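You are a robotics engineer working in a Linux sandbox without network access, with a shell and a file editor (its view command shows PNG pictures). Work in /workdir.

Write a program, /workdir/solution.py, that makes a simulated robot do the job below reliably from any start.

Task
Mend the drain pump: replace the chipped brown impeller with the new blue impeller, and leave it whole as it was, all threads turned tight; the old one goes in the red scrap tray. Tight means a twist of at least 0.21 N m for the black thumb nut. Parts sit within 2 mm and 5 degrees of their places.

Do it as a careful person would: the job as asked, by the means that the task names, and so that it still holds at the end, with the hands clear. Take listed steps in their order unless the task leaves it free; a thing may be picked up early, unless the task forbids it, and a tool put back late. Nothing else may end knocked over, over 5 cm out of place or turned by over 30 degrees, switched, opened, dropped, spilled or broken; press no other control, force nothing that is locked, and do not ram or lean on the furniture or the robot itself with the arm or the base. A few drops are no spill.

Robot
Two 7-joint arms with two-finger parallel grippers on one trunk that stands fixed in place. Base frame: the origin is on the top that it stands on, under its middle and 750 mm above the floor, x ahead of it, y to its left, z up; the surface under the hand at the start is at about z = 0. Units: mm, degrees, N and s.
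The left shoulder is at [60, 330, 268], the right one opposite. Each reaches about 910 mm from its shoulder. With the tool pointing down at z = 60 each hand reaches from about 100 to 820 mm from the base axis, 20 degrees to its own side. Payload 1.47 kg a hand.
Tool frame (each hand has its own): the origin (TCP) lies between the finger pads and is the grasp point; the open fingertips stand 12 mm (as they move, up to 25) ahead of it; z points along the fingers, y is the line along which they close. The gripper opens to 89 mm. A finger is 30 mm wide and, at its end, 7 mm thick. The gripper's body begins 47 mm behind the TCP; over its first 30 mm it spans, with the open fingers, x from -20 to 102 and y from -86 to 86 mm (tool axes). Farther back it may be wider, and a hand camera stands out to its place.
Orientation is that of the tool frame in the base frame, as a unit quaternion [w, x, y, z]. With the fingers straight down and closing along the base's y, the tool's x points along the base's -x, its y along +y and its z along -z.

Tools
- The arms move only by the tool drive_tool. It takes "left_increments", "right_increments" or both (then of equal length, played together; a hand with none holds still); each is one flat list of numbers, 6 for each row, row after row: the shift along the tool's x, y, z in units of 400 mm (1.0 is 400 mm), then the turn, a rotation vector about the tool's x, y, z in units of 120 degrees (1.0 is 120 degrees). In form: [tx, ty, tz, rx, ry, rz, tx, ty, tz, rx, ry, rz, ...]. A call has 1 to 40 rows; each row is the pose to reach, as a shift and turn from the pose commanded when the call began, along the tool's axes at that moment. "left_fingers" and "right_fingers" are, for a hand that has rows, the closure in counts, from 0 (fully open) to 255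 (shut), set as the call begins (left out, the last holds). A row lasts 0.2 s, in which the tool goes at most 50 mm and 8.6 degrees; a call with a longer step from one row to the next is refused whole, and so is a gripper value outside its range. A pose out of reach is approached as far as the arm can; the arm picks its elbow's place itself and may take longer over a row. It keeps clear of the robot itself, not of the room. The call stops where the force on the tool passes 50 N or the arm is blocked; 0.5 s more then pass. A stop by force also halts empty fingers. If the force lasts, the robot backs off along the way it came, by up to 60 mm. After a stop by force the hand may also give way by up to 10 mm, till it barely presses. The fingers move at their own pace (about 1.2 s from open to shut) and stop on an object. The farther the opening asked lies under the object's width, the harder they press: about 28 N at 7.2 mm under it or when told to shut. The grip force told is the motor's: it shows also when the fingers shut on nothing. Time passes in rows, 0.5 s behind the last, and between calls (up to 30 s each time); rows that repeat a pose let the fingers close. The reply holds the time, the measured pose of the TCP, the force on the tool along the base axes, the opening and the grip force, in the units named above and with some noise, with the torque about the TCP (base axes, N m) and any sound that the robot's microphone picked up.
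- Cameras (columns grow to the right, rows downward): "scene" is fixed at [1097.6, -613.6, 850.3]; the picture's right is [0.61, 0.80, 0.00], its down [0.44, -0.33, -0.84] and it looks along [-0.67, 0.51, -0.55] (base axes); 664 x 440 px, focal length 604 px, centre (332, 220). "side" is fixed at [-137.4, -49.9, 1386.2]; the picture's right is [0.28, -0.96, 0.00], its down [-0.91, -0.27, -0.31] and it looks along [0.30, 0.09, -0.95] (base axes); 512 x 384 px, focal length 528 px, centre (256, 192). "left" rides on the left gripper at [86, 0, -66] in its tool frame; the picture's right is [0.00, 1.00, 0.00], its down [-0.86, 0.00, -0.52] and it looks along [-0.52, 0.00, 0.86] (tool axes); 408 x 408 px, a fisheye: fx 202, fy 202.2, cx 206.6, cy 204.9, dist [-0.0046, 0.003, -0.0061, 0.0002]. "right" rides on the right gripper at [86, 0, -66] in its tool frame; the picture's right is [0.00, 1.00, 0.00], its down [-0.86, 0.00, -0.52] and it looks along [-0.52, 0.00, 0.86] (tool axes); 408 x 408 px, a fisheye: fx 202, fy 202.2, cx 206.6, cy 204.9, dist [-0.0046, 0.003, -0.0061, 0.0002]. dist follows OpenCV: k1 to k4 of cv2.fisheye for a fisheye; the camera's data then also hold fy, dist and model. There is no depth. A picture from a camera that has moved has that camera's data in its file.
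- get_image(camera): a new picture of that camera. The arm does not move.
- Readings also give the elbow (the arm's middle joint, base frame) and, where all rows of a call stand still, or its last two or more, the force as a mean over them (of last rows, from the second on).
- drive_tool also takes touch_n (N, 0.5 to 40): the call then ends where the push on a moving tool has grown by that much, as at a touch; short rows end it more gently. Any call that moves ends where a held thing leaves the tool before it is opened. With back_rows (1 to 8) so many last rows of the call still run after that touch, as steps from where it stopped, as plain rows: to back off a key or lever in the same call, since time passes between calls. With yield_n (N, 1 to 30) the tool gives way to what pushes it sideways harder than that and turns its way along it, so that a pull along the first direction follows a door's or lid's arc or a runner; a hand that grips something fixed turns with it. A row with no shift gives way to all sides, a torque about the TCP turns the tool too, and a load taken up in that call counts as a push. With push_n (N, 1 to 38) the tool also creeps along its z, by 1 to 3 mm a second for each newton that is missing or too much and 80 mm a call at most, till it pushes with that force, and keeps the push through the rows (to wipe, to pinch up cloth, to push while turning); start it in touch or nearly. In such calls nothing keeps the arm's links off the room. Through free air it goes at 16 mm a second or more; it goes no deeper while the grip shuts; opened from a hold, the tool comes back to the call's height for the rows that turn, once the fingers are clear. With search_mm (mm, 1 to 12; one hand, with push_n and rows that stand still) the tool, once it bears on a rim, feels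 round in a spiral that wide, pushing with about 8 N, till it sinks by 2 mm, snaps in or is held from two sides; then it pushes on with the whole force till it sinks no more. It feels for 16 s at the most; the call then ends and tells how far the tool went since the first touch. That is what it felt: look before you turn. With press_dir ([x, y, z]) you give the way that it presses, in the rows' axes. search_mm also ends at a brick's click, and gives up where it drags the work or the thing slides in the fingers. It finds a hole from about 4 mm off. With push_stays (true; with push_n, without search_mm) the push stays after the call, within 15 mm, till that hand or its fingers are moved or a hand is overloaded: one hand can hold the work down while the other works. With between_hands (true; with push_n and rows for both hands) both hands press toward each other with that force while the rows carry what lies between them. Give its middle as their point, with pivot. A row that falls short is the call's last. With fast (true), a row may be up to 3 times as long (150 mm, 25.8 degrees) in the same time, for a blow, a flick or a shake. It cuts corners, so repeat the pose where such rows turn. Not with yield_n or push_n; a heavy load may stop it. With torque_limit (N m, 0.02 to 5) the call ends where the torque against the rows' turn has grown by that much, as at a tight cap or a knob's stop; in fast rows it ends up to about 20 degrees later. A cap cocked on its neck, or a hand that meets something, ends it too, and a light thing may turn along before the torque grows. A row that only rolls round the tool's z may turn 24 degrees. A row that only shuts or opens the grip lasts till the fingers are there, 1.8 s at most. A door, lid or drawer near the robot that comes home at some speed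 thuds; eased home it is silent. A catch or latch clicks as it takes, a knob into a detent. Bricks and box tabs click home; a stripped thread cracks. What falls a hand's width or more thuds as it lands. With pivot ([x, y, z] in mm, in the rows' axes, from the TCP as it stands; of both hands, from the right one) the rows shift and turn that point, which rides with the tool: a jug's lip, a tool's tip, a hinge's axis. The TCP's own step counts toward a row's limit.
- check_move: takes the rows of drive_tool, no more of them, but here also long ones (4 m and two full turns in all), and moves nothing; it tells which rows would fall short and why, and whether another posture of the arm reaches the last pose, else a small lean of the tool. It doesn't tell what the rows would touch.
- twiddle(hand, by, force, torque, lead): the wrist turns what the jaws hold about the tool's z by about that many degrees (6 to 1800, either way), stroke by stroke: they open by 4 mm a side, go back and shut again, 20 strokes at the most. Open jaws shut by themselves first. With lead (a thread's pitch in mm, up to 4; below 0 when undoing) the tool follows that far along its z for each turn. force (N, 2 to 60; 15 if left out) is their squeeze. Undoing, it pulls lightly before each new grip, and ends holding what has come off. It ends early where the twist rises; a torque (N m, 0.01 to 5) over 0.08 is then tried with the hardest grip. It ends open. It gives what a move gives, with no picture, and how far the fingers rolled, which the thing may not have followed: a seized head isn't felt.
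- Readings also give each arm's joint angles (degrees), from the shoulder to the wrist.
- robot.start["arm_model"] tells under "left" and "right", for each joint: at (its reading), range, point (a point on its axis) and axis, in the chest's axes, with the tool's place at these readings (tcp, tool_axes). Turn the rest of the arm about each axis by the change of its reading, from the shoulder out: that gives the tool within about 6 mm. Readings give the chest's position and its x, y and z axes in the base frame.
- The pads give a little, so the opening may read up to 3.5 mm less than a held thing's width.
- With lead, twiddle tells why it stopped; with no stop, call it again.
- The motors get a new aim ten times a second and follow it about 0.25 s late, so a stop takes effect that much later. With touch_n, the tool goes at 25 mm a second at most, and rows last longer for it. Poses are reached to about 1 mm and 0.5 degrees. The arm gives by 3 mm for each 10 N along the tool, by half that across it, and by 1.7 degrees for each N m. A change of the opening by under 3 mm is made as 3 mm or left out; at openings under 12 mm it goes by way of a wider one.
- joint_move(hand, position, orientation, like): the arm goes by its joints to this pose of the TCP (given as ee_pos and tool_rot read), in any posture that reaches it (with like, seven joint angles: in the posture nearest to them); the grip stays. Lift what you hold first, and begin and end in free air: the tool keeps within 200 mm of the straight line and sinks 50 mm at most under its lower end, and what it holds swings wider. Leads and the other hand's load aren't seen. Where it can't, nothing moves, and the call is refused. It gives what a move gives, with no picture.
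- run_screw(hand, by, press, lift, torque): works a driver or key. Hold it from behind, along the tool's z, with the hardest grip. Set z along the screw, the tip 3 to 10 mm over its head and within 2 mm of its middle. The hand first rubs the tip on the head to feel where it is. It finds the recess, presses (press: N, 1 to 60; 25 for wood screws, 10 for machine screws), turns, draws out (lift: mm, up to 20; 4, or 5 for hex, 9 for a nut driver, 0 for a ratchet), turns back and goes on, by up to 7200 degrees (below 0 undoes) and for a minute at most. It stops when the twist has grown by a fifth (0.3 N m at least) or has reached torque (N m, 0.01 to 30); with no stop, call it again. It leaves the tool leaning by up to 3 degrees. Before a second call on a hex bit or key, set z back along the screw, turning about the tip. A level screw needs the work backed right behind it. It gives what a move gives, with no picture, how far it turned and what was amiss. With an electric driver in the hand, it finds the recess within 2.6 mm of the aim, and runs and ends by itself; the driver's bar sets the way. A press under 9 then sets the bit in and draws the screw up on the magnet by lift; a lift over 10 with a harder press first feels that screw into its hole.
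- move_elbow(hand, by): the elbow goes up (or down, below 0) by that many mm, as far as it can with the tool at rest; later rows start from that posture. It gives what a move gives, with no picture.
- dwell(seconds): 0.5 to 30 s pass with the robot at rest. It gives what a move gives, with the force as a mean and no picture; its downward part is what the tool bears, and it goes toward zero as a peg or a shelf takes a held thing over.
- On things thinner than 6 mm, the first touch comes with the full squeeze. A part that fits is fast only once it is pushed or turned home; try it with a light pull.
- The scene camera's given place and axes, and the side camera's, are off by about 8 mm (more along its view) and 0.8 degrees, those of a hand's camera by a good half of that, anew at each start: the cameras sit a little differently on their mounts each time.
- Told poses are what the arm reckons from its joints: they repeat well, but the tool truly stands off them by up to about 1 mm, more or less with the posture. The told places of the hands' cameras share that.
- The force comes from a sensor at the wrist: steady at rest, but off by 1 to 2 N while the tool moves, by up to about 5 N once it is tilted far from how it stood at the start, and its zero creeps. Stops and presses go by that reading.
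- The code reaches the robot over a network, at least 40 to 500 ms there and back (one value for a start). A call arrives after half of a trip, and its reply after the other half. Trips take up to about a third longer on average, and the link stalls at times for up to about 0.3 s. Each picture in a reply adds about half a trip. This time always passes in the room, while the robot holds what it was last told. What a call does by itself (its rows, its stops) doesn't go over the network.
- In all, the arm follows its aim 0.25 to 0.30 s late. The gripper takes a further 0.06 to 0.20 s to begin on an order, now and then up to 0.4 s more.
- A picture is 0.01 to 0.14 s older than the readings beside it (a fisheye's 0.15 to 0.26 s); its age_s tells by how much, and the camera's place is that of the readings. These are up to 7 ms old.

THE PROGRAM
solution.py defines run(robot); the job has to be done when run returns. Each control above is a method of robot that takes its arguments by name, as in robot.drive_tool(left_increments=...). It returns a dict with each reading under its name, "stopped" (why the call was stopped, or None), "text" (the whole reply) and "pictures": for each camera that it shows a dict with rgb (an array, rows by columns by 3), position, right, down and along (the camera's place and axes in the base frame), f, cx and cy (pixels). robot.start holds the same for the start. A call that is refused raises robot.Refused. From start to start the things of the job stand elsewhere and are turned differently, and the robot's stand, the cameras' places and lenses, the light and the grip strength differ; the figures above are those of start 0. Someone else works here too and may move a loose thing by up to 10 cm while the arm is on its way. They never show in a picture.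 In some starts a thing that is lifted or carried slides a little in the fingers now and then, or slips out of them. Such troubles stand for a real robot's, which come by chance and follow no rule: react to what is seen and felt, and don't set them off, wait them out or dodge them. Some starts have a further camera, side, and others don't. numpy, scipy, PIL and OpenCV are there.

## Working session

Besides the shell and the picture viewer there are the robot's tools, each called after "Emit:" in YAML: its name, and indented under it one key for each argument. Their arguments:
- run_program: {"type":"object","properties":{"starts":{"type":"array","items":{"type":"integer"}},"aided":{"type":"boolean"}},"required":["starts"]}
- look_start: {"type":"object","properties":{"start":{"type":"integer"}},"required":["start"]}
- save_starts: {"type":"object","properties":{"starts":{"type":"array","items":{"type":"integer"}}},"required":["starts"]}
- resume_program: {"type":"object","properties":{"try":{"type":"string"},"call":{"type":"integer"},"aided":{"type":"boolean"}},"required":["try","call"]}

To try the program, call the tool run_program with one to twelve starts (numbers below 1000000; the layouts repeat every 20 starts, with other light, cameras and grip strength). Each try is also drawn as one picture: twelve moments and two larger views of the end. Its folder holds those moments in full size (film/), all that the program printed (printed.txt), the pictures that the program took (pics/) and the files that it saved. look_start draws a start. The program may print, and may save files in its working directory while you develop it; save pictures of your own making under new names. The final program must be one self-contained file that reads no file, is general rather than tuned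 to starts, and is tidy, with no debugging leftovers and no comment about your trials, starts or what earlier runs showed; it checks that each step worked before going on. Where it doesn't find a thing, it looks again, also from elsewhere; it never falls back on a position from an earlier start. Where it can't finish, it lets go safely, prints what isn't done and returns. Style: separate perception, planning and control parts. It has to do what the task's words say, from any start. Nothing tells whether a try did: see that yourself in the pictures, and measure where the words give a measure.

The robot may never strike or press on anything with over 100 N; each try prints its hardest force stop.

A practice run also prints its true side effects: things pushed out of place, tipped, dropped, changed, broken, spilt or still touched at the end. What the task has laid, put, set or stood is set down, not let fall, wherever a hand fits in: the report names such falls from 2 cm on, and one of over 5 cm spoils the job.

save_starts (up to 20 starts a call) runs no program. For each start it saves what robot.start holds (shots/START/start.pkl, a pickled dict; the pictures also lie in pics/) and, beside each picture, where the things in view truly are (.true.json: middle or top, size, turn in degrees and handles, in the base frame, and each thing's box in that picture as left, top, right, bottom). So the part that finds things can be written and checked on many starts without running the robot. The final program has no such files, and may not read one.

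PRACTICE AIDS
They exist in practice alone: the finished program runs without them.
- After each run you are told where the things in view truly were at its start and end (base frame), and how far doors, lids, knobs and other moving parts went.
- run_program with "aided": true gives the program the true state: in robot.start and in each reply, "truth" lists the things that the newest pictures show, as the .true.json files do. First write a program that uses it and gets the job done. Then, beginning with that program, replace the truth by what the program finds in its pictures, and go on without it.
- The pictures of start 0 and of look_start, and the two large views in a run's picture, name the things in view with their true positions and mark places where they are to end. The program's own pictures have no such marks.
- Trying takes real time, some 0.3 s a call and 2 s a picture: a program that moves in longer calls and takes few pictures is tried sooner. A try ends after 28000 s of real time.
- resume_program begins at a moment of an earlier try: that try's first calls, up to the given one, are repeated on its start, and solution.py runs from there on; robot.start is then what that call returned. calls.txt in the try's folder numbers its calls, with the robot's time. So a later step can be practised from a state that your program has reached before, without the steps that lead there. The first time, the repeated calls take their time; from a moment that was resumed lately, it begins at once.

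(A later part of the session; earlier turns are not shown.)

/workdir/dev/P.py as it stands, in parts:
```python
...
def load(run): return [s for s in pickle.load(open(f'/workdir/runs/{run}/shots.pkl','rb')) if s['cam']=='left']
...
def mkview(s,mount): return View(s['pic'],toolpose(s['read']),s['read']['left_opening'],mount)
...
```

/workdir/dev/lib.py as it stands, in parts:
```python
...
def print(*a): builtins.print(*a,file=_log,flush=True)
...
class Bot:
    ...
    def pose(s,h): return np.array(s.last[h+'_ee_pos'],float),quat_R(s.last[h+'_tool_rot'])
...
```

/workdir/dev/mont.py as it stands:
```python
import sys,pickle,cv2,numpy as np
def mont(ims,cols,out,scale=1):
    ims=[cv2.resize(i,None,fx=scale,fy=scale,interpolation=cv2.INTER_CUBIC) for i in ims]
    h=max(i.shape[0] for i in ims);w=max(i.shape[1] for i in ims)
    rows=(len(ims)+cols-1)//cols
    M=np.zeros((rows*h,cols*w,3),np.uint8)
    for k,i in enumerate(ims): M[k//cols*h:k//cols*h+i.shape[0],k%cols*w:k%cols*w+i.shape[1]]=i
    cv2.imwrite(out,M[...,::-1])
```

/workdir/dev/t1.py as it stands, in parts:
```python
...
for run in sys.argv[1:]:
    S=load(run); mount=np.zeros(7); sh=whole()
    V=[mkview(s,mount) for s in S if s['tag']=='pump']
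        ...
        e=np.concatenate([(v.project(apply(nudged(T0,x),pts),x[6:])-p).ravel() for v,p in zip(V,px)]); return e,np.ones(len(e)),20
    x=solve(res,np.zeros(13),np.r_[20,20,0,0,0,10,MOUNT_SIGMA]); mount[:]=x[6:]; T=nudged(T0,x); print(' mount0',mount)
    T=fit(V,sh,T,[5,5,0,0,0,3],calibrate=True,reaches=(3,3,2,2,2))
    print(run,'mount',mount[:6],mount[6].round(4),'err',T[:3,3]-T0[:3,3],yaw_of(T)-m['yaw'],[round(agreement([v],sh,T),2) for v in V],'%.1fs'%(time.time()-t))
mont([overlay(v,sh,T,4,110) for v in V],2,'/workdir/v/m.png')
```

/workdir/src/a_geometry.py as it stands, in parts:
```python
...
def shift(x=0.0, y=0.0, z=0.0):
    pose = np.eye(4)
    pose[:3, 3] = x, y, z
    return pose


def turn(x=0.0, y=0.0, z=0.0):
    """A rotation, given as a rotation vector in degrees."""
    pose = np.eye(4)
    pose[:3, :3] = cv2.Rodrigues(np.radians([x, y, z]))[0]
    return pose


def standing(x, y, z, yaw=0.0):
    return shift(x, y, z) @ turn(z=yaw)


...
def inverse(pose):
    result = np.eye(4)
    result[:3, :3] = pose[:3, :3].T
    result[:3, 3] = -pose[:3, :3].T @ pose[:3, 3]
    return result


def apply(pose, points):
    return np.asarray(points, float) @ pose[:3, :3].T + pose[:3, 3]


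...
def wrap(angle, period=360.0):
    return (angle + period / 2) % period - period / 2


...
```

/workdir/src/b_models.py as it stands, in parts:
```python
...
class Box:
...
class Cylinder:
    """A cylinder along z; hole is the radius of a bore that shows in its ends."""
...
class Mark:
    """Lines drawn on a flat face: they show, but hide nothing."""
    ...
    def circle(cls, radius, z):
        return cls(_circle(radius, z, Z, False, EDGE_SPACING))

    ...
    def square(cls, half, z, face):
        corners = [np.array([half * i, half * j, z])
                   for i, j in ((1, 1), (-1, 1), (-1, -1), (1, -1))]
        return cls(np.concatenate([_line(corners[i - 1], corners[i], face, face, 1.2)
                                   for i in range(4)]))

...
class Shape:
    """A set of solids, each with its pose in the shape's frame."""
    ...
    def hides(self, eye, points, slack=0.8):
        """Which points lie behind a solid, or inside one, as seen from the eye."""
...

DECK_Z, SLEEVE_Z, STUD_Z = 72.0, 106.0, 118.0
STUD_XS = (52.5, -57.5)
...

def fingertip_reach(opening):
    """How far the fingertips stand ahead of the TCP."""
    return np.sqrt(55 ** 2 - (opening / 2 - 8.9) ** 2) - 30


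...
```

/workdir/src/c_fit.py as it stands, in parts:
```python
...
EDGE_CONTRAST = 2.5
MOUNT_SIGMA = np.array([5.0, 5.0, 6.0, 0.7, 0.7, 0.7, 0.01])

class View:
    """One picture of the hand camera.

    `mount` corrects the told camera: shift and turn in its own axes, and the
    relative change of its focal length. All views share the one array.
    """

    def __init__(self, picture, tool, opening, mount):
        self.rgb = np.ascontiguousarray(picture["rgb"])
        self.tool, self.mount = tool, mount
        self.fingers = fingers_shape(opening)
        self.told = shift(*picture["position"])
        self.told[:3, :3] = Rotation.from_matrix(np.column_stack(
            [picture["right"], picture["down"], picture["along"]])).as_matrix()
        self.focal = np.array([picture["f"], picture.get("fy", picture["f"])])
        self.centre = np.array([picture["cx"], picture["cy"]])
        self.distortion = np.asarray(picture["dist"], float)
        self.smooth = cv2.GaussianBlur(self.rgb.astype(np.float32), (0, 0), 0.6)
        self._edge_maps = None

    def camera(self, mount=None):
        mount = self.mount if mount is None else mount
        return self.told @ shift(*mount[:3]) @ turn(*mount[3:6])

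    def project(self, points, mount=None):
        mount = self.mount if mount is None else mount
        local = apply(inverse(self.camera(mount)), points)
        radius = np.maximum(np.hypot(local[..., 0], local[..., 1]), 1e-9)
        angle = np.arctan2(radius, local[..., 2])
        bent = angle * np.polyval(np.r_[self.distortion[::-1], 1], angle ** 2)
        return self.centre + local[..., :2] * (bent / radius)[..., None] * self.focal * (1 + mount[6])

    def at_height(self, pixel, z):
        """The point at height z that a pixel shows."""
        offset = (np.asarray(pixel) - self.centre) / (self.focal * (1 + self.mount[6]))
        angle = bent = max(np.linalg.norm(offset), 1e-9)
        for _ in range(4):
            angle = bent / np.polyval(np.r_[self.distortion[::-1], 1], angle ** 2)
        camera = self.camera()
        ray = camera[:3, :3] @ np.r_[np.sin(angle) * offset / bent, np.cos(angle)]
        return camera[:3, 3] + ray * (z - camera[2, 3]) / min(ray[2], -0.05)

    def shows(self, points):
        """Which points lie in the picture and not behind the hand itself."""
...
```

View /workdir/v/m_a.png

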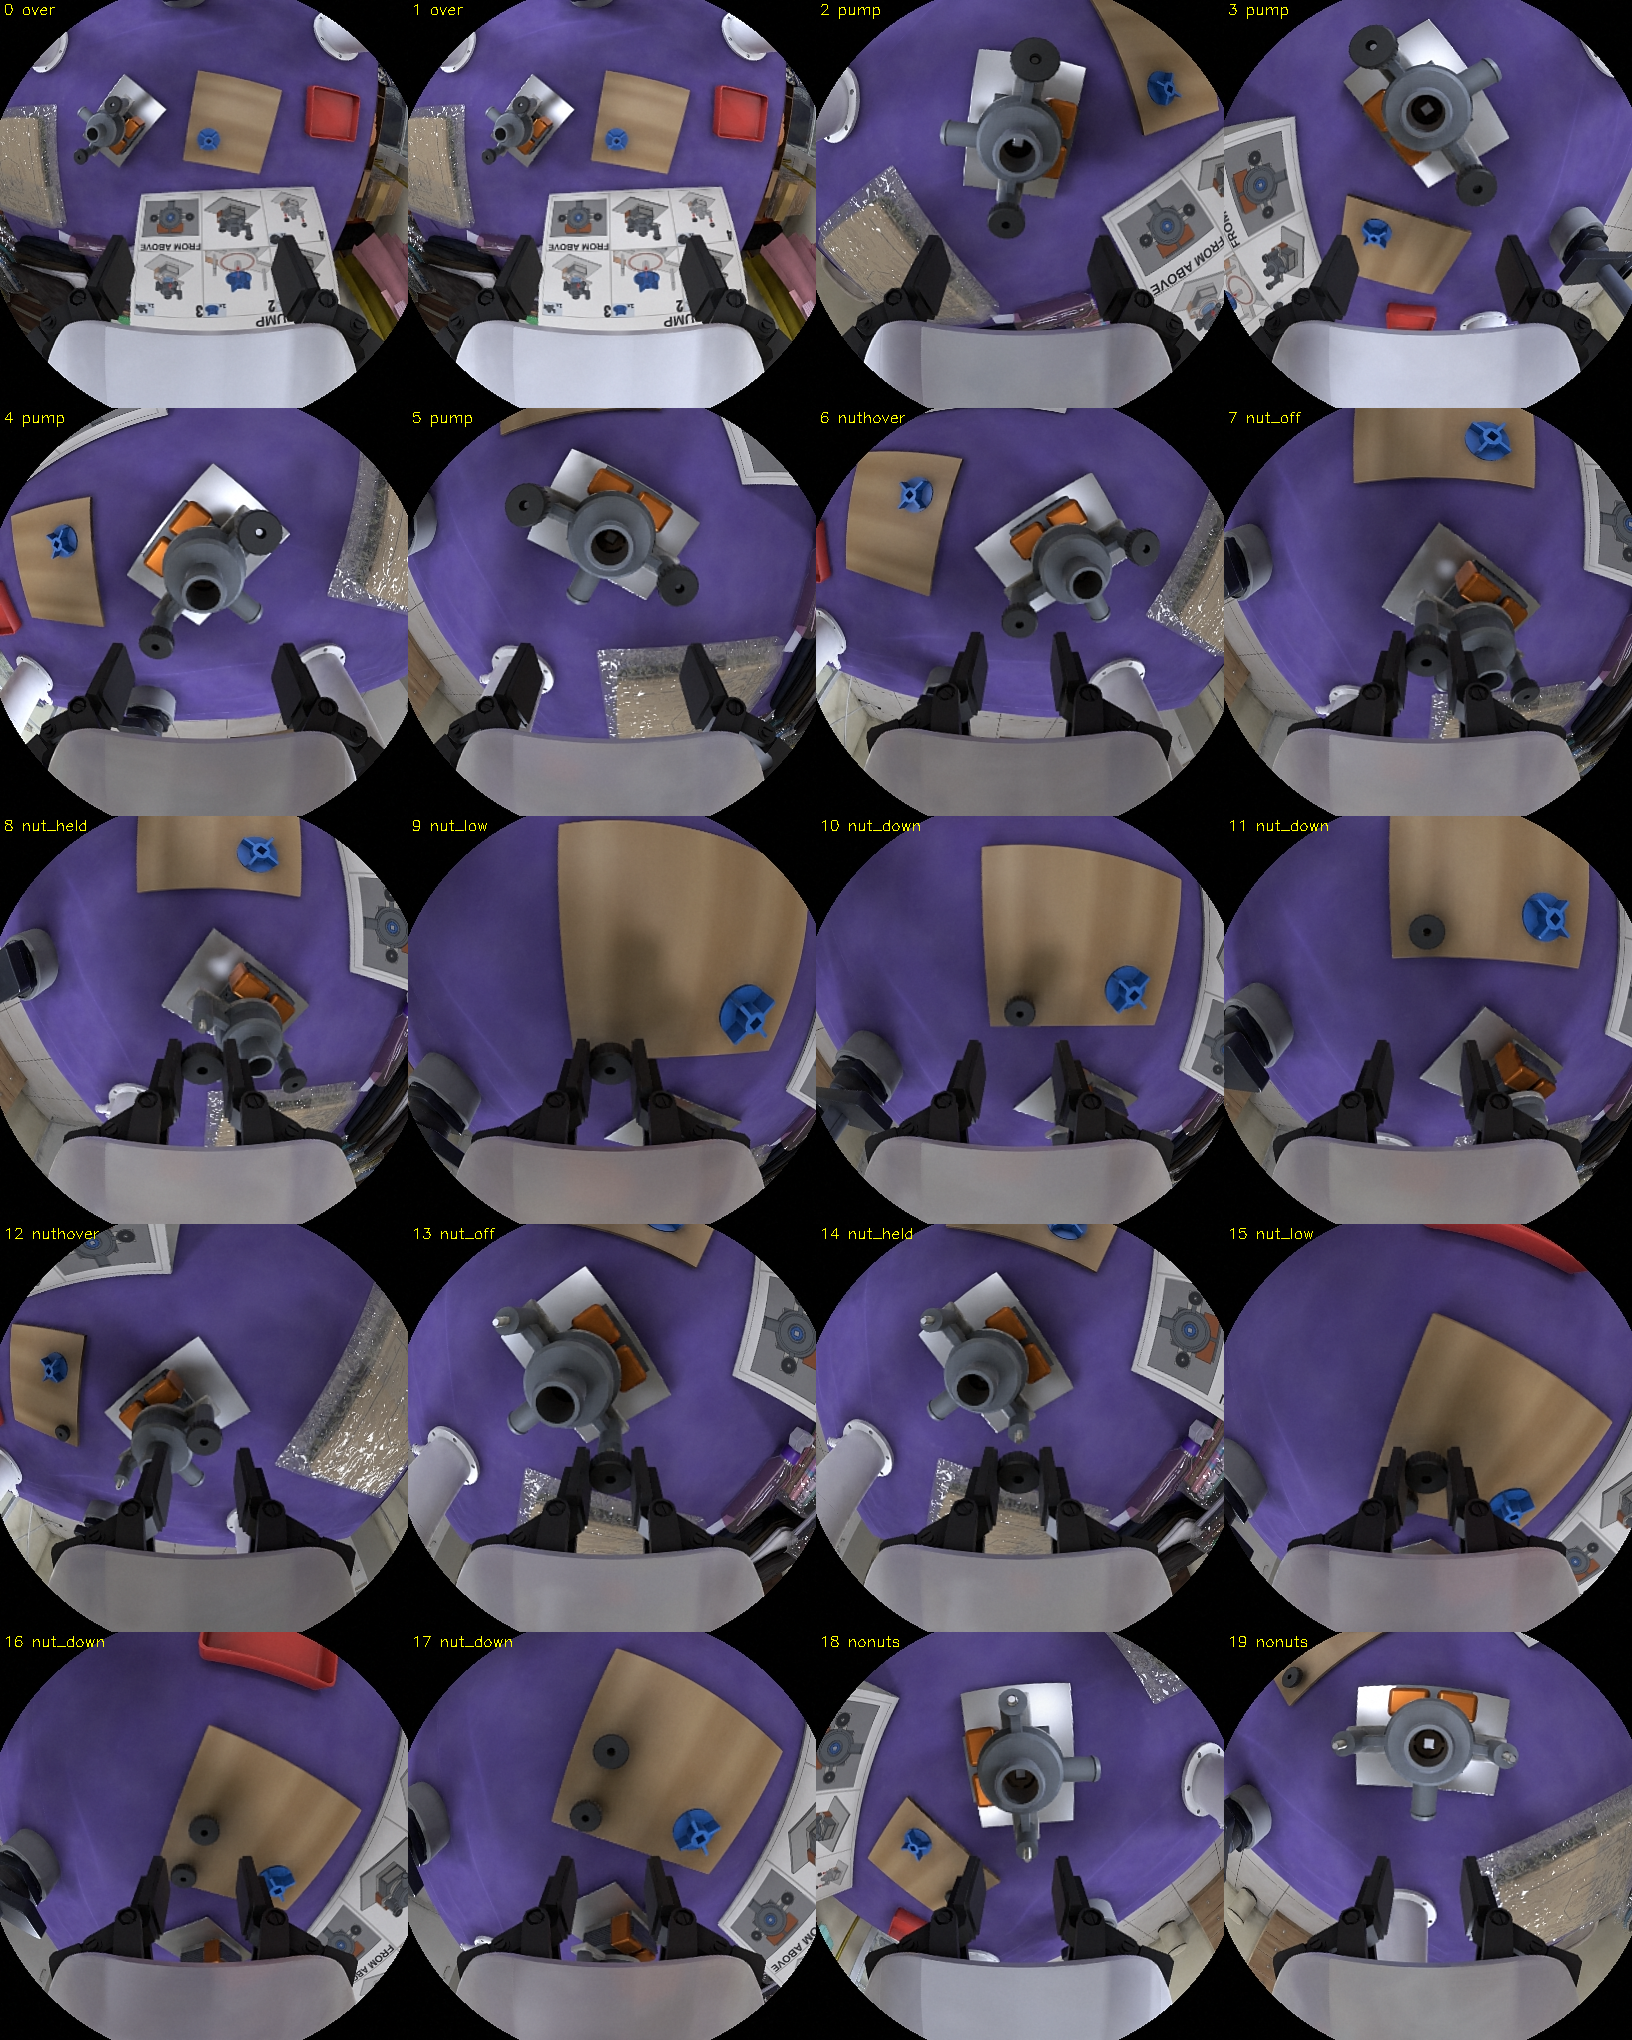

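View /workdir/v/m_b.png

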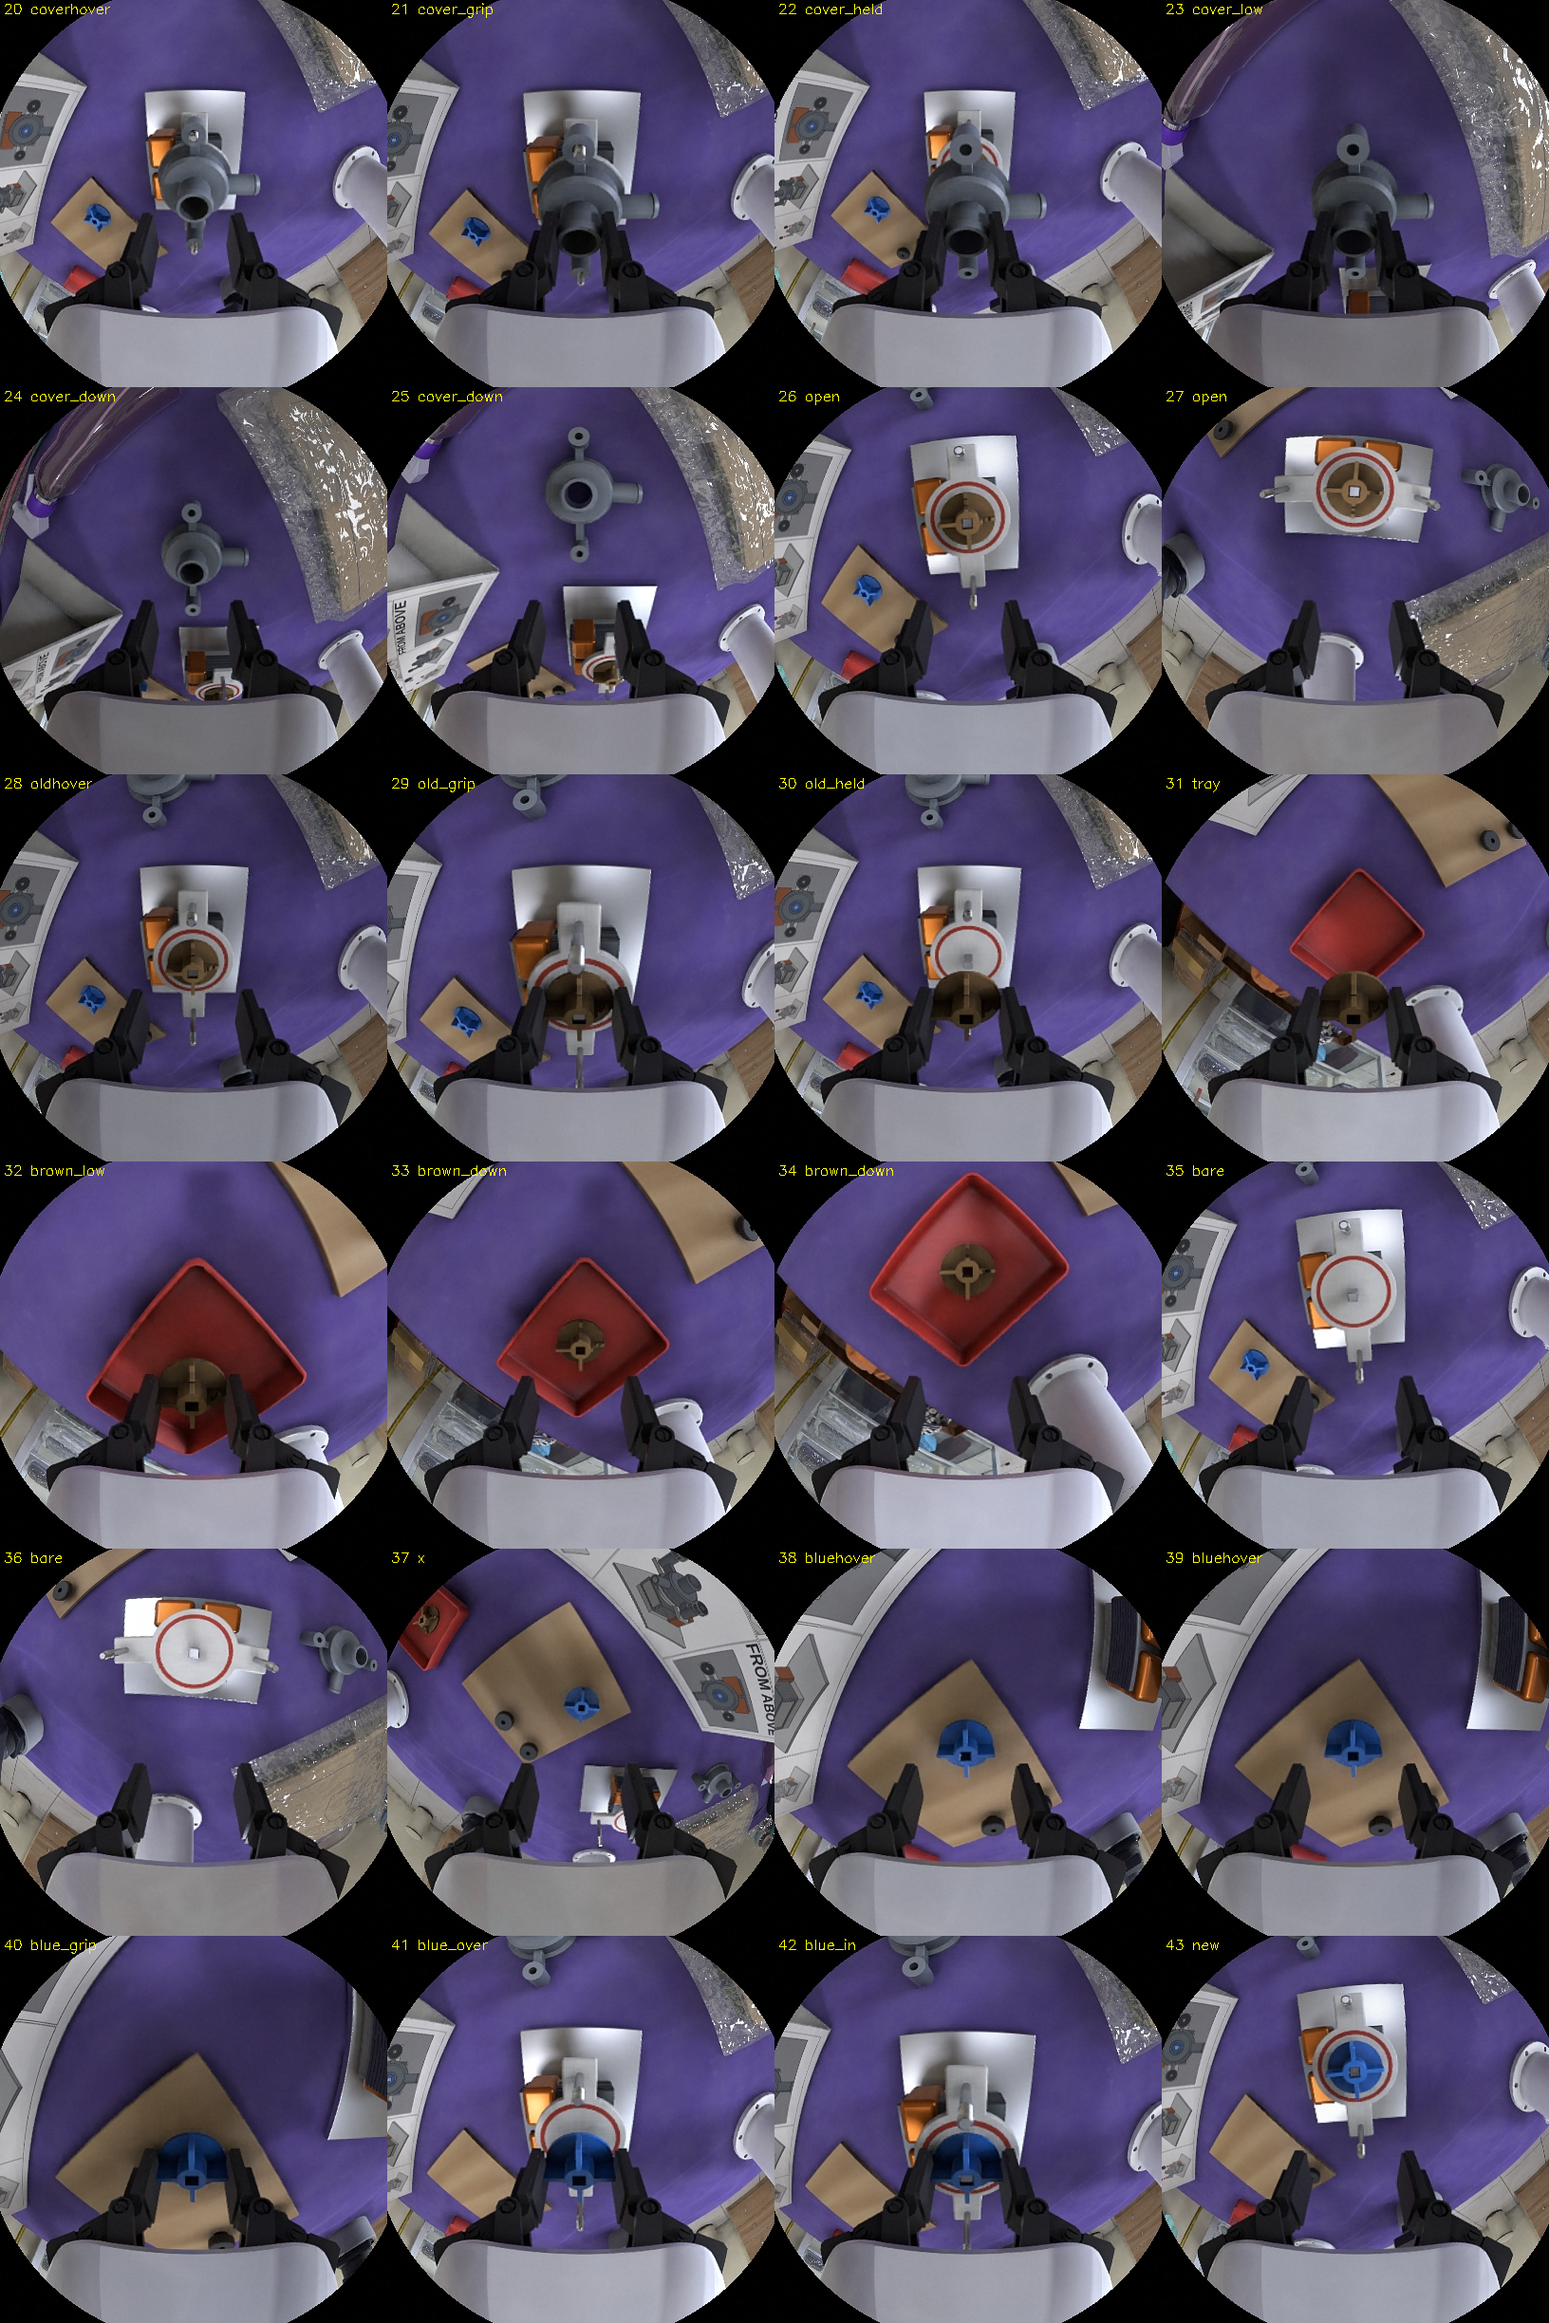

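```bash
cd /workdir; python - <<'EOF'
import re
p='src/b_models.py'; s=open(p).read()
a=s.index('DECK_Z, SLEEVE_Z, STUD_Z'); b=s.index('def fingertip_reach')
new='''DECK_Z, SHAFT_Z, SLEEVE_Z, STUD_Z = 72.0, 88.0, 106.0, 118.0
STUD_XS = (52.0, -58.0)
COIL_MIDDLE = np.array([0.0, 40.0, 50.0])
BOARD_Z, TRAY_FLOOR_Z = 8.0, 4.0

PUMP = Shape(
    Box((-84.7, 84.7), (-59.7, 59.7), (0, 8), spacing=5),
    Box((-38, 38), (-27, 58), (14, 46), edges=False),
    Box((-39, 39), (19, 55), (10, 53), edges=False),
    Box((-69.5, -30), (-11.75, 11.75), (66, 71.9), spacing=3),
    Box((30, 63.6), (-11.75, 11.75), (66, 71.9), spacing=3),
    Cylinder(36.7, (66, DECK_Z)),
    Mark.circle(28.5, DECK_Z + 0.4),
    Mark.circle(31.8, DECK_Z + 0.4),
    Box((-3.2, 3.2), (-3.2, 3.2), (DECK_Z, SHAFT_Z), edges=False),
    *[(Cylinder(2.5, (DECK_Z, STUD_Z)), shift(x)) for x in STUD_XS])

COVER = Shape(
    Cylinder(35.8, (0, 5)),
    Cylinder(31, (5, 23)),
    Cylinder(28, (23, 25.9), edges=False),
    Mark.circle(28, 26),
    Cylinder(13.6, (26, 52.3), hole=10.75),
    (Cylinder(9.9, (28, 56.7)), shift(z=13.5) @ turn(x=90)),
    Box((-58, 52), (-3, 3), (0, 24), edges=False),
    *[(Cylinder(8.9, (0, 34.1), hole=2.85), shift(x)) for x in STUD_XS])

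NUT = Shape(Cylinder(13.7, (7.6, 16.4), hole=3.1, spacing=1.2), Cylinder(7, (0, 7.6), spacing=1.2))

IMPELLER = Shape(
    Cylinder(22.9, (0, 3), spacing=1.5),
    Cylinder(9.3, (3, 19), spacing=1.5),
    Mark.square(4, 19, Z),
    Mark.square(4, 0, -Z),
    *[(Box((9, 22.6), (-1.5, 1.5), (3, 19)), turn(z=yaw)) for yaw in (0, 90, 180, 270)])

TRAY = Shape(*[Box(xs, ys, (0, 30), spacing=5) for xs, ys in (
    ((-65, 65), (52, 55)), ((-65, 65), (-55, -52)),
    ((62, 65), (-55, 55)), ((-65, -62), (-55, 55)))])

BOARD = Shape(Box((-85, 85), (-95, 95), (0, BOARD_Z), spacing=5))


'''
open(p,'w').write(s[:a]+new+s[b:])
p='src/c_fit.py'; s=open(p).read()
s=s.replace("0.7, 0.7, 0.7, 0.01])","0.7, 0.7, 0.7])")
s=s.replace("""    `mount` corrects the told camera: shift and turn in its own axes, and the
    relative change of its focal length. All views share the one array.""","""    `mount` corrects the told camera by a shift and a turn in its own axes; all
    views share the one array.""")
s=s.replace("turn(*mount[3:6])","turn(*mount[3:])")
s=s.replace("""        mount = self.mount if mount is None else mount
        local = apply""","""        local = apply""")
s=s.replace(" * self.focal * (1 + mount[6])"," * self.focal").replace("(self.focal * (1 + self.mount[6]))","self.focal")
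open(p,'w').write(s)
EOF
sed -i 's/np.zeros(7)/np.zeros(6)/; s/np.zeros(13)/np.zeros(12)/; s/,mount\[6\].round(4)//' dev/t1.py; cd dev; python t1.py 009_start0 009_start4 009_start8 009_start14 009_start22 009_start25 005_start1 005_start7 005_start17 | grep -v '^  '; cat dims.py | head -60
```

```text
 mount0 [-0.75 -2.78 -3.71 -0.08  0.32  0.3 ]
009_start0 mount [-0.78 -2.89 -3.79 -0.12  0.32  0.36] err [-0.42 -0.38  0.  ] 0.31375439502376423 [np.float64(0.71), np.float64(0.75), np.float64(0.74), np.float64(0.72)] 0.6s
 mount0 [ 4.68  2.72  3.66  0.04  0.34 -0.01]
009_start4 mount [ 4.64  2.65  3.58  0.01  0.39 -0.07] err [ 0.51 -0.36  0.  ] 0.7283067901702509 [np.float64(0.74), np.float64(0.78), np.float64(0.71), np.float64(0.78)] 0.6s
 mount0 [ 1.19  3.05  3.07  0.29 -0.12 -0.06]
009_start8 mount [ 1.23  3.1   3.05  0.31 -0.14 -0.04] err [-0.47  0.26  0.  ] -0.20719499270882125 [np.float64(0.71), np.float64(0.73), np.float64(0.73), np.float64(0.75)] 0.6s
 mount0 [-0.03  0.39 -3.7  -0.21  0.01 -0.06]
009_start14 mount [-0.04  0.41 -3.63 -0.19  0.04 -0.13] err [-0.18  0.21  0.  ] -0.15238263490061854 [np.float64(0.75), np.float64(0.75), np.float64(0.72), np.float64(0.72)] 0.6s
 mount0 [ 2.71  4.18 -5.01 -0.03 -0.04  0.26]
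009_start22 mount [ 2.96  4.4  -5.16  0.03 -0.11  0.29] err [-0.31 -0.32  0.  ] -0.21410241445740041 [np.float64(0.76), np.float64(0.8), np.float64(0.72), np.float64(0.72)] 0.6s
 mount0 [-0.54  6.47  3.85 -0.44  0.28  0.12]
009_start25 mount [-0.64  6.46  3.84 -0.45  0.35  0.06] err [ 0.43 -0.51  0.  ] 0.3239169282889236 [np.float64(0.71), np.float64(0.75), np.float64(0.73), np.float64(0.75)] 0.5s
 mount0 [-4.33  0.11 -3.35 -0.19  0.16 -0.08]
005_start1 mount [-4.76  0.05 -3.29 -0.21  0.4  -0.45] err [-0.57  0.15  0.  ] 0.4641815008273369 [np.float64(0.76), np.float64(0.77), np.float64(0.77), np.float64(0.76)] 0.5s
 mount0 [ 2.5   2.08  4.47 -0.02  0.04  0.82]
005_start7 mount [ 3.14  2.33  4.43 -0.03 -0.55  2.02] err [0.27 0.49 0.  ] -2.3160289835602583 [np.float64(0.73), np.float64(0.65), np.float64(0.71), np.float64(0.69)] 0.6s
 mount0 [-2.57  0.86 -3.13 -0.09 -0.32  0.15]
005_start17 mount [-2.4   0.98 -3.1  -0.04 -0.42  0.26] err [ 0.39 -0.31  0.  ] -0.10573868550418553 [np.float64(0.66), np.float64(0.75), np.float64(0.74), np.float64(0.76)] 0.5s
from P import *
import json
D0=dict(px=85,py=60,pz=4,deck=35,deckz=72,deckb=66,ri=28,ro=31,ringz=72.3,stud=2.5,sx0=52.5,sx1=-57.5,studz=118,
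 rf=32,zf=5,rb=30,zb=24,rc=27.5,zc=27,rt=14,zt=52,rh=11,ro_=9,zo=14,lo=57,rs=9,zs=34,rsh=3.3,rn=13.3,zn0=6,zn1=17,rnh=2.8,rcol=7,
 rd=23,zd=3,rhub=8.5,zh=19,bore=4.2,vt=1.2,vr=23,vz=19,shaft=4,shaftz=86.5,bx0=-66,bx1=62,by=11)
if os.path.exists('dims.json'): D0.update(json.load(open('dims.json')))
K=list(D0)
def build(d):
    d=type('D',(),{k:v+1.234e-4*(i+1) for i,(k,v) in enumerate(d.items())})
    P=Shape(Box((-d.px,d.px),(-d.py,d.py),(0,d.pz),spacing=5),Box((-38,38),(-27,58),(14,46),edges=False),Box((-39,39),(19,55),(10,53),edges=False),
      Box((d.bx0,-30),(-d.by,d.by),(66,71.9),spacing=4),Box((30,d.bx1),(-d.by,d.by),(66,71.9),spacing=4),Cylinder(d.deck,(d.deckb,d.deckz)),Mark.circle(d.ri,d.ringz),Mark.circle(d.ro,d.ringz),
      Box((-4,4),(-4,4),(72,86),edges=False),Mark.square(d.shaft,d.shaftz,Z),*[(Cylinder(d.stud,(72,d.studz)),shift(x)) for x in(d.sx0,d.sx1)])
    C=Shape(Cylinder(d.rf,(0,d.zf)),Cylinder(d.rb,(d.zf,d.zb)),Cylinder(d.rc,(d.zb,d.zc),edges=False),Mark.circle(d.rc,d.zc),Cylinder(d.rt,(d.zc,d.zt),hole=d.rh),(Cylinder(d.ro_,(28,d.lo)),shift(z=d.zo)@turn(x=90)),
      Box((-57,52),(-3,3),(0,24),edges=False),*[(Cylinder(d.rs,(0,d.zs),hole=d.rsh),shift(x)) for x in(d.sx0,d.sx1)])
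    N=Shape(Cylinder(d.rn,(d.zn0,d.zn1),hole=d.rnh,spacing=1.2),Cylinder(d.rcol,(0,d.zn0),spacing=1.2))
    I=Shape(Cylinder(d.rd,(0,d.zd),spacing=1.5),Cylinder(d.rhub,(d.zd,d.zh),spacing=1.5),Mark.square(d.bore,d.zh,Z),*[(Box((8,d.vr),(-d.vt,d.vt),(d.zd,d.vz)),turn(z=y)) for y in(0,90,180,270)])
    PC=P.plus(C,shift(z=72))
    return dict(whole=PC.plus(N,shift(d.sx0,0,106)).plus(N,shift(d.sx1,0,106)),nonuts=PC,open=P.plus(I,shift(z=72)),bare=P,cover=C,nut=N,imp=I)
def alledges(sh,eye):
    parts=[]
    for solid,at in sh.solids:
        e=solid.edges(apply(inverse(at),eye))@at[:3,:3].T; e[:,0]+=at[:3,3]; parts.append(e[:,0])
    return np.concatenate(parts)
def groups(run,mount):
    S=load(run); G=[]
    bad={'009_start4':'cover_grip','009_start22':None}.get(run,'old_grip')
    if bad: S=S[:[s['tag'] for s in S].index(bad)]
    def pump(tags,key):
        L=[s for s in S if s['tag'] in tags]
        if L:
            m=th(L[0],'motor')[0]; G.append([key,[mkview(s,mount) for s in L],standing(*m['centre'][:2],0,m['yaw']),[1,1,0,0,0,1]])
    pump(['pump'],'whole'); pump(['nonuts','coverhover'],'nonuts'); pump(['open','oldhover'],'open'); pump(['bare'],'bare'); pump(['new'],'open'); pump(['done'],'whole')
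    for tags in(['cover_down'],['coverhover2']):
        L=[s for s in S if s['tag'] in tags]
        if L:
            t=th(L[0],'cover')[0]; G.append(['cover',[mkview(s,mount) for s in L],standing(*t['centre'][:2],0,t['yaw'])@shift(2.5,14.3),[1,1,0,0,0,1]])
    L=[s for s in S if s['tag']=='bluehover']
    if L:
        t=th(L[-1],'blue')[0]; G.append(['imp',[mkview(L[-1],mount)],standing(*t['centre'][:2],8,t['yaw']),[1,1,0,0,0,1]])
    L=[s for s in S if s['tag']=='nut_down']
    for i in range(0,len(L)-1,2):
        p=np.array(L[i]['read']['left_ee_pos'][:2]); t=min(th(L[i],'nut'),key=lambda t:np.linalg.norm(t['centre'][:2]-p))
        if np.linalg.norm(t['centre'][:2]-p)<5: G.append(['nut',[mkview(s,mount) for s in L[i:i+2]],standing(*t['centre'][:2],8),[1,1,0,0,0,0]])
    return G
M0={'0':[-0.81,-3.13,-2.02,-0.06,0.33,0.25],'4':[4.94,2.7,3.74,0.03,0.03,0.27],'8':[1.18,3.05,2.96,0.24,-0.12,-0.39],'14':[-0.04,0.02,-1.22,0,0,0],'25':[-0.36,6.74,3.83,-0.23,0.16,0.02],'22':[2.68,3.97,-2.49,0.22,-0.12,0.51]}
if __name__=='__main__':
  FS=float(sys.argv[1])
  mounts={k:np.r_[v,0] for k,v in M0.items()}
  G=[g+[k] for k in M0 for g in groups('009_start'+k,mounts[k])]
  d=np.array([D0[k] for k in K],float); dref=d.copy(); nd=len(K); keys=list(M0)
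  nv=sum(len(g[1]) for g in G); N=nd+7*len(keys)+6*len(G)+3*nv; jit=np.zeros((nv,3))
  for it,reach in enumerate((4,3,3,2.5,2,2,2,2,2)):
    sh=build(dict(zip(K,d))); shd=[build(dict(zip(K,d+1e-6*np.eye(nd)[i]))) for i in range(nd)]
    A=np.zeros((N,N)); b=np.zeros(N); vi=0; tot=[]
    for gi,(key,V,T,fr,rk) in enumerate(G):
        m=mounts[rk]
        for v in V:
            Tv=shift(*jit[vi])@T
            pts,px,n=v.model_edges(sh[key],Tv); off,cl=v.nearest_edges(px,n,reach)
            eye=apply(inverse(Tv),v.camera()[:3,3]); E=alledges(sh[key],eye)
```

```bash
cd /workdir/dev; cat > col2.py <<'EOF'
from P import *
import json
M={'0':[-0.9,-2.77,-3.61,-0.07,0.35,0.39],'4':[4.83,2.66,3.73,0.02,0.27,0.06],'8':[1.27,3.08,3.24,0.34,-0.12,-0.12],'14':[-0.13,0.33,-3.45,-0.2,0.1,-0.22],'22':[2.74,4.39,-5.11,0.05,0.07,0.06],'25':[-0.6,6.61,3.82,-0.41,0.29,0.16]}
def balanced(v):
    H=cv2.cvtColor(v.smooth/255,cv2.COLOR_RGB2HSV); m=(H[...,0]>235)&(H[...,0]<290)&(H[...,1]>0.25)&(H[...,2]>0.12); m[300:]=0
    t=np.median(v.smooth[m],0); return cv2.cvtColor(v.smooth/t*np.float32([0.33,0.26,0.45]),cv2.COLOR_RGB2HSV),t,m
def sil(v,shape,pose,r):
    c=v.project(pose[:3,3]); ys,xs=np.mgrid[0:408:1,0:408:1]; k=np.hypot(xs-c[0],ys-c[1])<r; px=np.c_[xs[k],ys[k]][::3]
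    P=np.array([v.at_height(p,-20) for p in px]); ok=shape.hides(apply(inverse(pose),v.camera()[:3,3]),apply(inverse(pose),P))&v.shows(P)
    return px[ok]
if __name__=='__main__':
  for k in M:
    S=load('009_start'+k); mount=np.array(M[k]); out={}
    for s in S[::2]:
        v=mkview(s,mount); H,t,m=balanced(v); out.setdefault('table',[]).append(H[m][::50]); out.setdefault('t',[]).append(t[None])
        for t in s['truth']:
            n=t['name']; c=np.array(t['centre'],float)
            if t.get('tilt',0)>3: continue
            if 'nut' in n and c[2]<20: sh,T=Shape(Cylinder(11,(10,16))),standing(*c[:2],c[2]-8.5)
            elif 'impeller' in n and c[2]<20: sh,T=Shape(Cylinder(18,(0,5))),standing(*c[:2],c[2]-9.5)
            elif 'cover' in n and c[2]<40: sh,T=Shape(Cylinder(28,(0,20))),standing(*c[:2],c[2]-26,t['yaw'])@shift(3,10.5)
            elif 'board' in n: sh,T=Shape(Cylinder(70,(7,8))),standing(*c[:2],0)
            elif 'red scrap' in n: sh,T=Shape(Cylinder(50,(10,18))),standing(*c[:2],0)
            elif 'motor' in n: n='coil'; sh,T=Shape(Box((15,33),(38,50),(48,52))),standing(*c[:2],0,t['yaw'])
            else: continue
            if np.linalg.norm(T[:3,3]-v.camera()[:3,3])>330 or (n=='coil' and s['tag'] not in('over','pump')): continue
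            px=sil(v,sh,T,70 if n!='coil' else 120)
            if len(px): out.setdefault(n[:12],[]).append(H[px[:,1],px[:,0]])
    print(k)
    for n,L in out.items():
        A=np.concatenate(L).copy()
        if 'red' in n: A[:,0]=wrap(A[:,0])
        q=np.percentile(A,[5,25,50,75,95],axis=0); print('  %-13s'%n,q[:,0].round(0),q[:,1],q[:,2])
EOF
python col2.py
```

```text
Traceback (most recent call last):
  File "/workdir/dev/col2.py", line 17, in <module>
    n=t['name']; c=np.array(t['centre'],float)
                            ~^^^^^^^^^^
KeyError: 'centre'
```

```bash
cd /workdir/dev; sed -i "s/        for t in s\['truth'\]:/        for t in [t for t in s['truth'] if 'centre' in t]:/" col2.py; python col2.py; python -c "
from P import *
S=load('009_start22')
for t in S[0]['truth']: print(t)"
```

```text
{'name': 'pump motor', 'centre': [288.0, -138.0, 59.0], 'size': [170.0, 120.0, 118.0], 'yaw': -45.0, 'tilt': 0, 'foot_top_z': [0.0, 118.0]}
{'name': 'new blue impeller', 'centre': [334.0, 47.0, 18.0], 'size': [46.0, 46.0, 19.0], 'yaw': -136.0, 'tilt': 0, 'foot_top_z': [8.0, 27.0]}
{'name': 'pump cover', 'centre': [276.0, -146.0, 98.0], 'size': [128.0, 93.0, 52.0], 'yaw': -45.0, 'tilt': 0, 'foot_top_z': [72.0, 124.0]}
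{'name': 'black thumb nut', 'centre': [247.0, -97.0, 114.0], 'size': [28.0, 28.0, 17.0], 'yaw': -45.0, 'tilt': 0, 'foot_top_z': [106.0, 123.0]}
{'name': 'black thumb nut', 'centre': [325.0, -175.0, 114.0], 'size': [28.0, 28.0, 17.0], 'yaw': -45.0, 'tilt': 0, 'foot_top_z': [106.0, 123.0]}
{'name': 'chipped brown impeller', 'centre': [288.0, -138.0, 82.0], 'size': [46.0, 46.0, 19.0], 'yaw': -45.0, 'tilt': 0, 'foot_top_z': [72.0, 91.0]}
{'name': 'scrap', 'top': [256.0, 318.0, 4.0], 'size': [124.0, 104.0], 'yaw': -88.0}
{'name': 'drain pump leaflet', 'centre': [546.0, 103.0, 133.0], 'size': [420.0, 193.0, 265.0], 'yaw': -87.0, 'tilt': 0, 'foot_top_z': [0.0, 265.0]}
{'name': 'pump parts board', 'centre': [302.0, 93.0, 4.0], 'size': [170.0, 190.0, 8.0], 'yaw': -100.0, 'tilt': 0, 'foot_top_z': [0.0, 8.0]}
{'name': 'bagged beige trousers', 'centre': [352.0, -523.0, 29.0], 'size': [278.0, 303.0, 22.0], 'yaw': -103.0, 'tilt': 0, 'foot_top_z': [18.0, 40.0]}
{'name': 'open laundry bag', 'centre': [365.0, -527.0, 21.0], 'corners': [[559.0, -386.0, 18.0], [215.0, -309.0, 2.0], [137.0, -660.0, 2.0], [481.0, -737.0, 17.0]], 'top_z': 48.0}
{'name': 'folded sarong', 'centre': [353.0, -524.0, 9.0], 'size': [281.0, 301.0, 18.0], 'yaw': -103.0, 'tilt': 0, 'foot_top_z': [0.0, 18.0]}
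{'name': 'red scrap tray', 'centre': [256.0, 318.0, 15.0], 'size': [130.0, 110.0, 30.0], 'yaw': -88.0, 'tilt': 0, 'foot_top_z': [0.0, 30.0]}Traceback (most recent call last):
  File "/workdir/dev/col2.py", line 27, in <module>
    px=sil(v,sh,T,70 if n!='coil' else 120)
  File "/workdir/dev/col2.py", line 9, in sil
    P=np.array([v.at_height(p,-20) for p in px]); ok=shape.hides(apply(inverse(pose),v.camera()[:3,3]),apply(inverse(pose),P))&v.shows(P)
                                                                                                       ~~~~~^^^^^^^^^^^^^^^^^
  File "<string>", line 48, in apply
ValueError: matmul: Input operand 1 has a mismatch in its core dimension 0, with gufunc signature (n?,k),(k,m?)->(n?,m?) (size 3 is different from 0)
```

```bash
cd /workdir/dev; sed -i "s/^    P=np.array(\[v.at_height(p,-20) for p in px\])/    if not len(px): return px\n    P=np.array([v.at_height(p,-20) for p in px])/" col2.py; time python col2.py
```

```text
0
  table         [260. 261. 262. 263. 264.] [0.38 0.41 0.42 0.43 0.45] [0.29 0.4  0.45 0.48 0.52]
  t             [109. 120. 125. 132. 139.] [ 89.25  97.76 101.72 107.6  113.49] [154.58 168.15 175.03 183.88 193.52]
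  coil          [ 10.  23.  47. 278. 346.] [0.04 0.06 0.29 0.41 0.62] [0.16 0.27 0.39 0.6  0.62]
  new blue imp  [215. 217. 218. 220. 225.] [0.37 0.49 0.63 0.75 0.85] [0.11 0.2  0.32 0.45 0.58]
  pump parts b  [ 27.  29.  30.  31. 222.] [0.28 0.35 0.38 0.42 0.55] [0.27 0.42 0.49 0.58 0.68]
  black thumb   [  4.  18. 268. 333. 356.] [0.03 0.04 0.05 0.07 0.27] [0.09 0.18 0.21 0.24 0.28]
  red scrap tr  [-24.   4.  16.  25.  31.] [0.03 0.07 0.11 0.4  0.69] [0.19 0.36 0.49 0.62 0.7 ]
  pump cover    [224. 246. 254. 265. 296.] [0.03 0.04 0.05 0.07 0.14] [0.1  0.22 0.31 0.39 0.43]
4
  table         [260. 261. 262. 263. 267.] [0.38 0.41 0.42 0.43 0.45] [0.31 0.4  0.45 0.49 0.54]
  t             [ 90.  92.  96.  98. 104.] [65.77 67.36 70.35 72.39 76.62] [112.72 114.9  119.66 122.94 129.49]
  coil          [  9.  20.  24.  27. 331.] [0.03 0.13 0.66 0.75 0.83] [0.22 0.32 0.41 0.86 0.9 ]
  new blue imp  [213. 216. 217. 220. 223.] [0.43 0.54 0.65 0.77 0.87] [0.1  0.19 0.27 0.4  0.61]
  pump parts b  [29. 30. 32. 33. 34.] [0.37 0.4  0.42 0.44 0.47] [0.42 0.51 0.55 0.61 0.69]
  black thumb   [  6.  19.  29.  47. 349.] [0.03 0.06 0.08 0.11 0.39] [0.08 0.2  0.24 0.26 0.29]
  red scrap tr  [ 2.  3.  4.  6. 32.] [0.55 0.61 0.65 0.71 0.77] [0.2  0.39 0.51 0.65 0.77]
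  pump cover    [ 16. 218. 246. 272. 338.] [0.01 0.02 0.04 0.05 0.1 ] [0.13 0.27 0.36 0.43 0.5 ]
  chipped brow  [26. 29. 31. 32. 33.] [0.51 0.54 0.57 0.64 0.77] [0.16 0.23 0.29 0.39 0.49]
8
  table         [259. 261. 262. 263. 266.] [0.38 0.41 0.42 0.44 0.45] [0.29 0.39 0.45 0.5  0.55]
  t             [ 69.  86.  92.  99. 105.] [60.18 75.4  81.37 86.55 91.93] [106.81 133.4  143.25 151.07 160.11]
  coil          [  6.  20.  24.  25. 350.] [0.06 0.23 0.7  0.79 0.87] [0.21 0.26 0.29 0.46 0.53]
  new blue imp  [214. 216. 216. 218. 222.] [0.56 0.64 0.73 0.8  0.91] [0.17 0.33 0.43 0.53 0.68]
  pump parts b  [27. 29. 30. 31. 34.] [0.35 0.4  0.43 0.45 0.49] [0.37 0.5  0.58 0.64 0.72]
  black thumb   [  5.  20.  38. 333. 354.] [0.03 0.05 0.06 0.09 0.22] [0.1  0.21 0.25 0.33 0.4 ]
  red scrap tr  [-17.   4.  20.  27.  35.] [0.06 0.15 0.26 0.7  0.83] [0.16 0.31 0.44 0.57 0.72]
  pump cover    [ 44. 241. 259. 280. 334.] [0.02 0.03 0.05 0.07 0.13] [0.15 0.23 0.34 0.45 0.61]
14
  table         [261. 262. 262. 263. 264.] [0.38 0.41 0.42 0.43 0.45] [0.29 0.39 0.45 0.49 0.54]
  t             [ 94. 100. 105. 109. 117.] [76.65 81.16 85.72 88.89 94.93] [137.66 145.72 153.03 159.27 169.59]
  coil          [  9.  19.  27. 292. 347.] [0.04 0.11 0.46 0.59 0.73] [0.21 0.29 0.44 0.65 0.82]
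  pump parts b  [27. 29. 30. 31. 31.] [0.3  0.36 0.4  0.43 0.47] [0.25 0.45 0.52 0.64 0.7 ]
  new blue imp  [214. 216. 217. 220. 277.] [0.04 0.52 0.68 0.8  0.88] [0.12 0.21 0.32 0.46 0.68]
  black thumb   [  1.  10.  27. 347. 358.] [0.03 0.04 0.05 0.07 0.24] [0.07 0.17 0.22 0.29 0.33]
  red scrap tr  [-8.  3. 18. 28. 34.] [0.05 0.12 0.23 0.61 0.78] [0.17 0.28 0.39 0.5  0.69]
  pump cover    [238. 253. 261. 275. 320.] [0.02 0.03 0.05 0.09 0.16] [0.1  0.19 0.27 0.34 0.48]
22
  table         [259. 261. 262. 263. 266.] [0.37 0.41 0.42 0.44 0.45] [0.31 0.4  0.45 0.49 0.58]
  t             [59. 69. 73. 75. 80.] [48.92 58.17 61.46 62.78 67.48] [ 90.77 109.3  115.5  118.02 126.5 ]
  coil          [ 15.  23.  24.  24. 337.] [0.05 0.41 0.78 0.83 0.91] [0.21 0.34 0.39 0.67 0.84]
  new blue imp  [215. 216. 217. 218. 221.] [0.53 0.64 0.74 0.84 0.92] [0.15 0.31 0.41 0.53 0.7 ]
  pump parts b  [ 28.  29.  30.  31. 217.] [0.37 0.4  0.42 0.45 0.66] [0.36 0.52 0.6  0.65 0.76]
  black thumb   [  8.  21.  31. 287. 347.] [0.01 0.03 0.05 0.08 0.27] [0.06 0.17 0.2  0.21 0.27]
  red scrap tr  [ 2.  4.  4.  6. 31.] [0.53 0.59 0.7  0.74 0.78] [0.15 0.3  0.37 0.48 0.71]
  pump cover    [ 64. 226. 237. 256. 313.] [0.01 0.03 0.05 0.08 0.18] [0.07 0.26 0.34 0.42 0.53]
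  chipped brow  [24. 29. 30. 31. 32.] [0.5  0.52 0.54 0.57 0.74] [0.13 0.22 0.28 0.39 0.46]
25
  table         [260. 261. 262. 263. 265.] [0.38 0.41 0.42 0.43 0.45] [0.32 0.4  0.45 0.49 0.53]
  t             [83. 87. 90. 93. 99.] [71.36 74.94 77.66 79.51 85.45] [130.7  136.05 140.9  147.33 154.97]
  coil          [12. 22. 24. 27. 30.] [0.14 0.57 0.67 0.8  0.88] [0.29 0.35 0.44 0.87 0.89]
  pump parts b  [28. 29. 30. 31. 32.] [0.34 0.37 0.39 0.42 0.46] [0.42 0.52 0.6  0.66 0.71]
  new blue imp  [215. 216. 218. 220. 224.] [0.41 0.53 0.62 0.75 0.87] [0.11 0.24 0.36 0.49 0.69]
  black thumb   [  2.  10.  24. 269. 357.] [0.03 0.04 0.04 0.06 0.18] [0.08 0.19 0.23 0.24 0.3 ]
  pump cover    [ 10. 242. 262. 293. 346.] [0.02 0.03 0.04 0.06 0.17] [0.09 0.18 0.27 0.34 0.44]
  red scrap tr  [ 1.  4. 20. 27. 33.] [0.11 0.17 0.62 0.73 0.84] [0.17 0.26 0.38 0.49 0.68]
real	2m40.639s
user	2m35.728s
sys	0m0.431s
```

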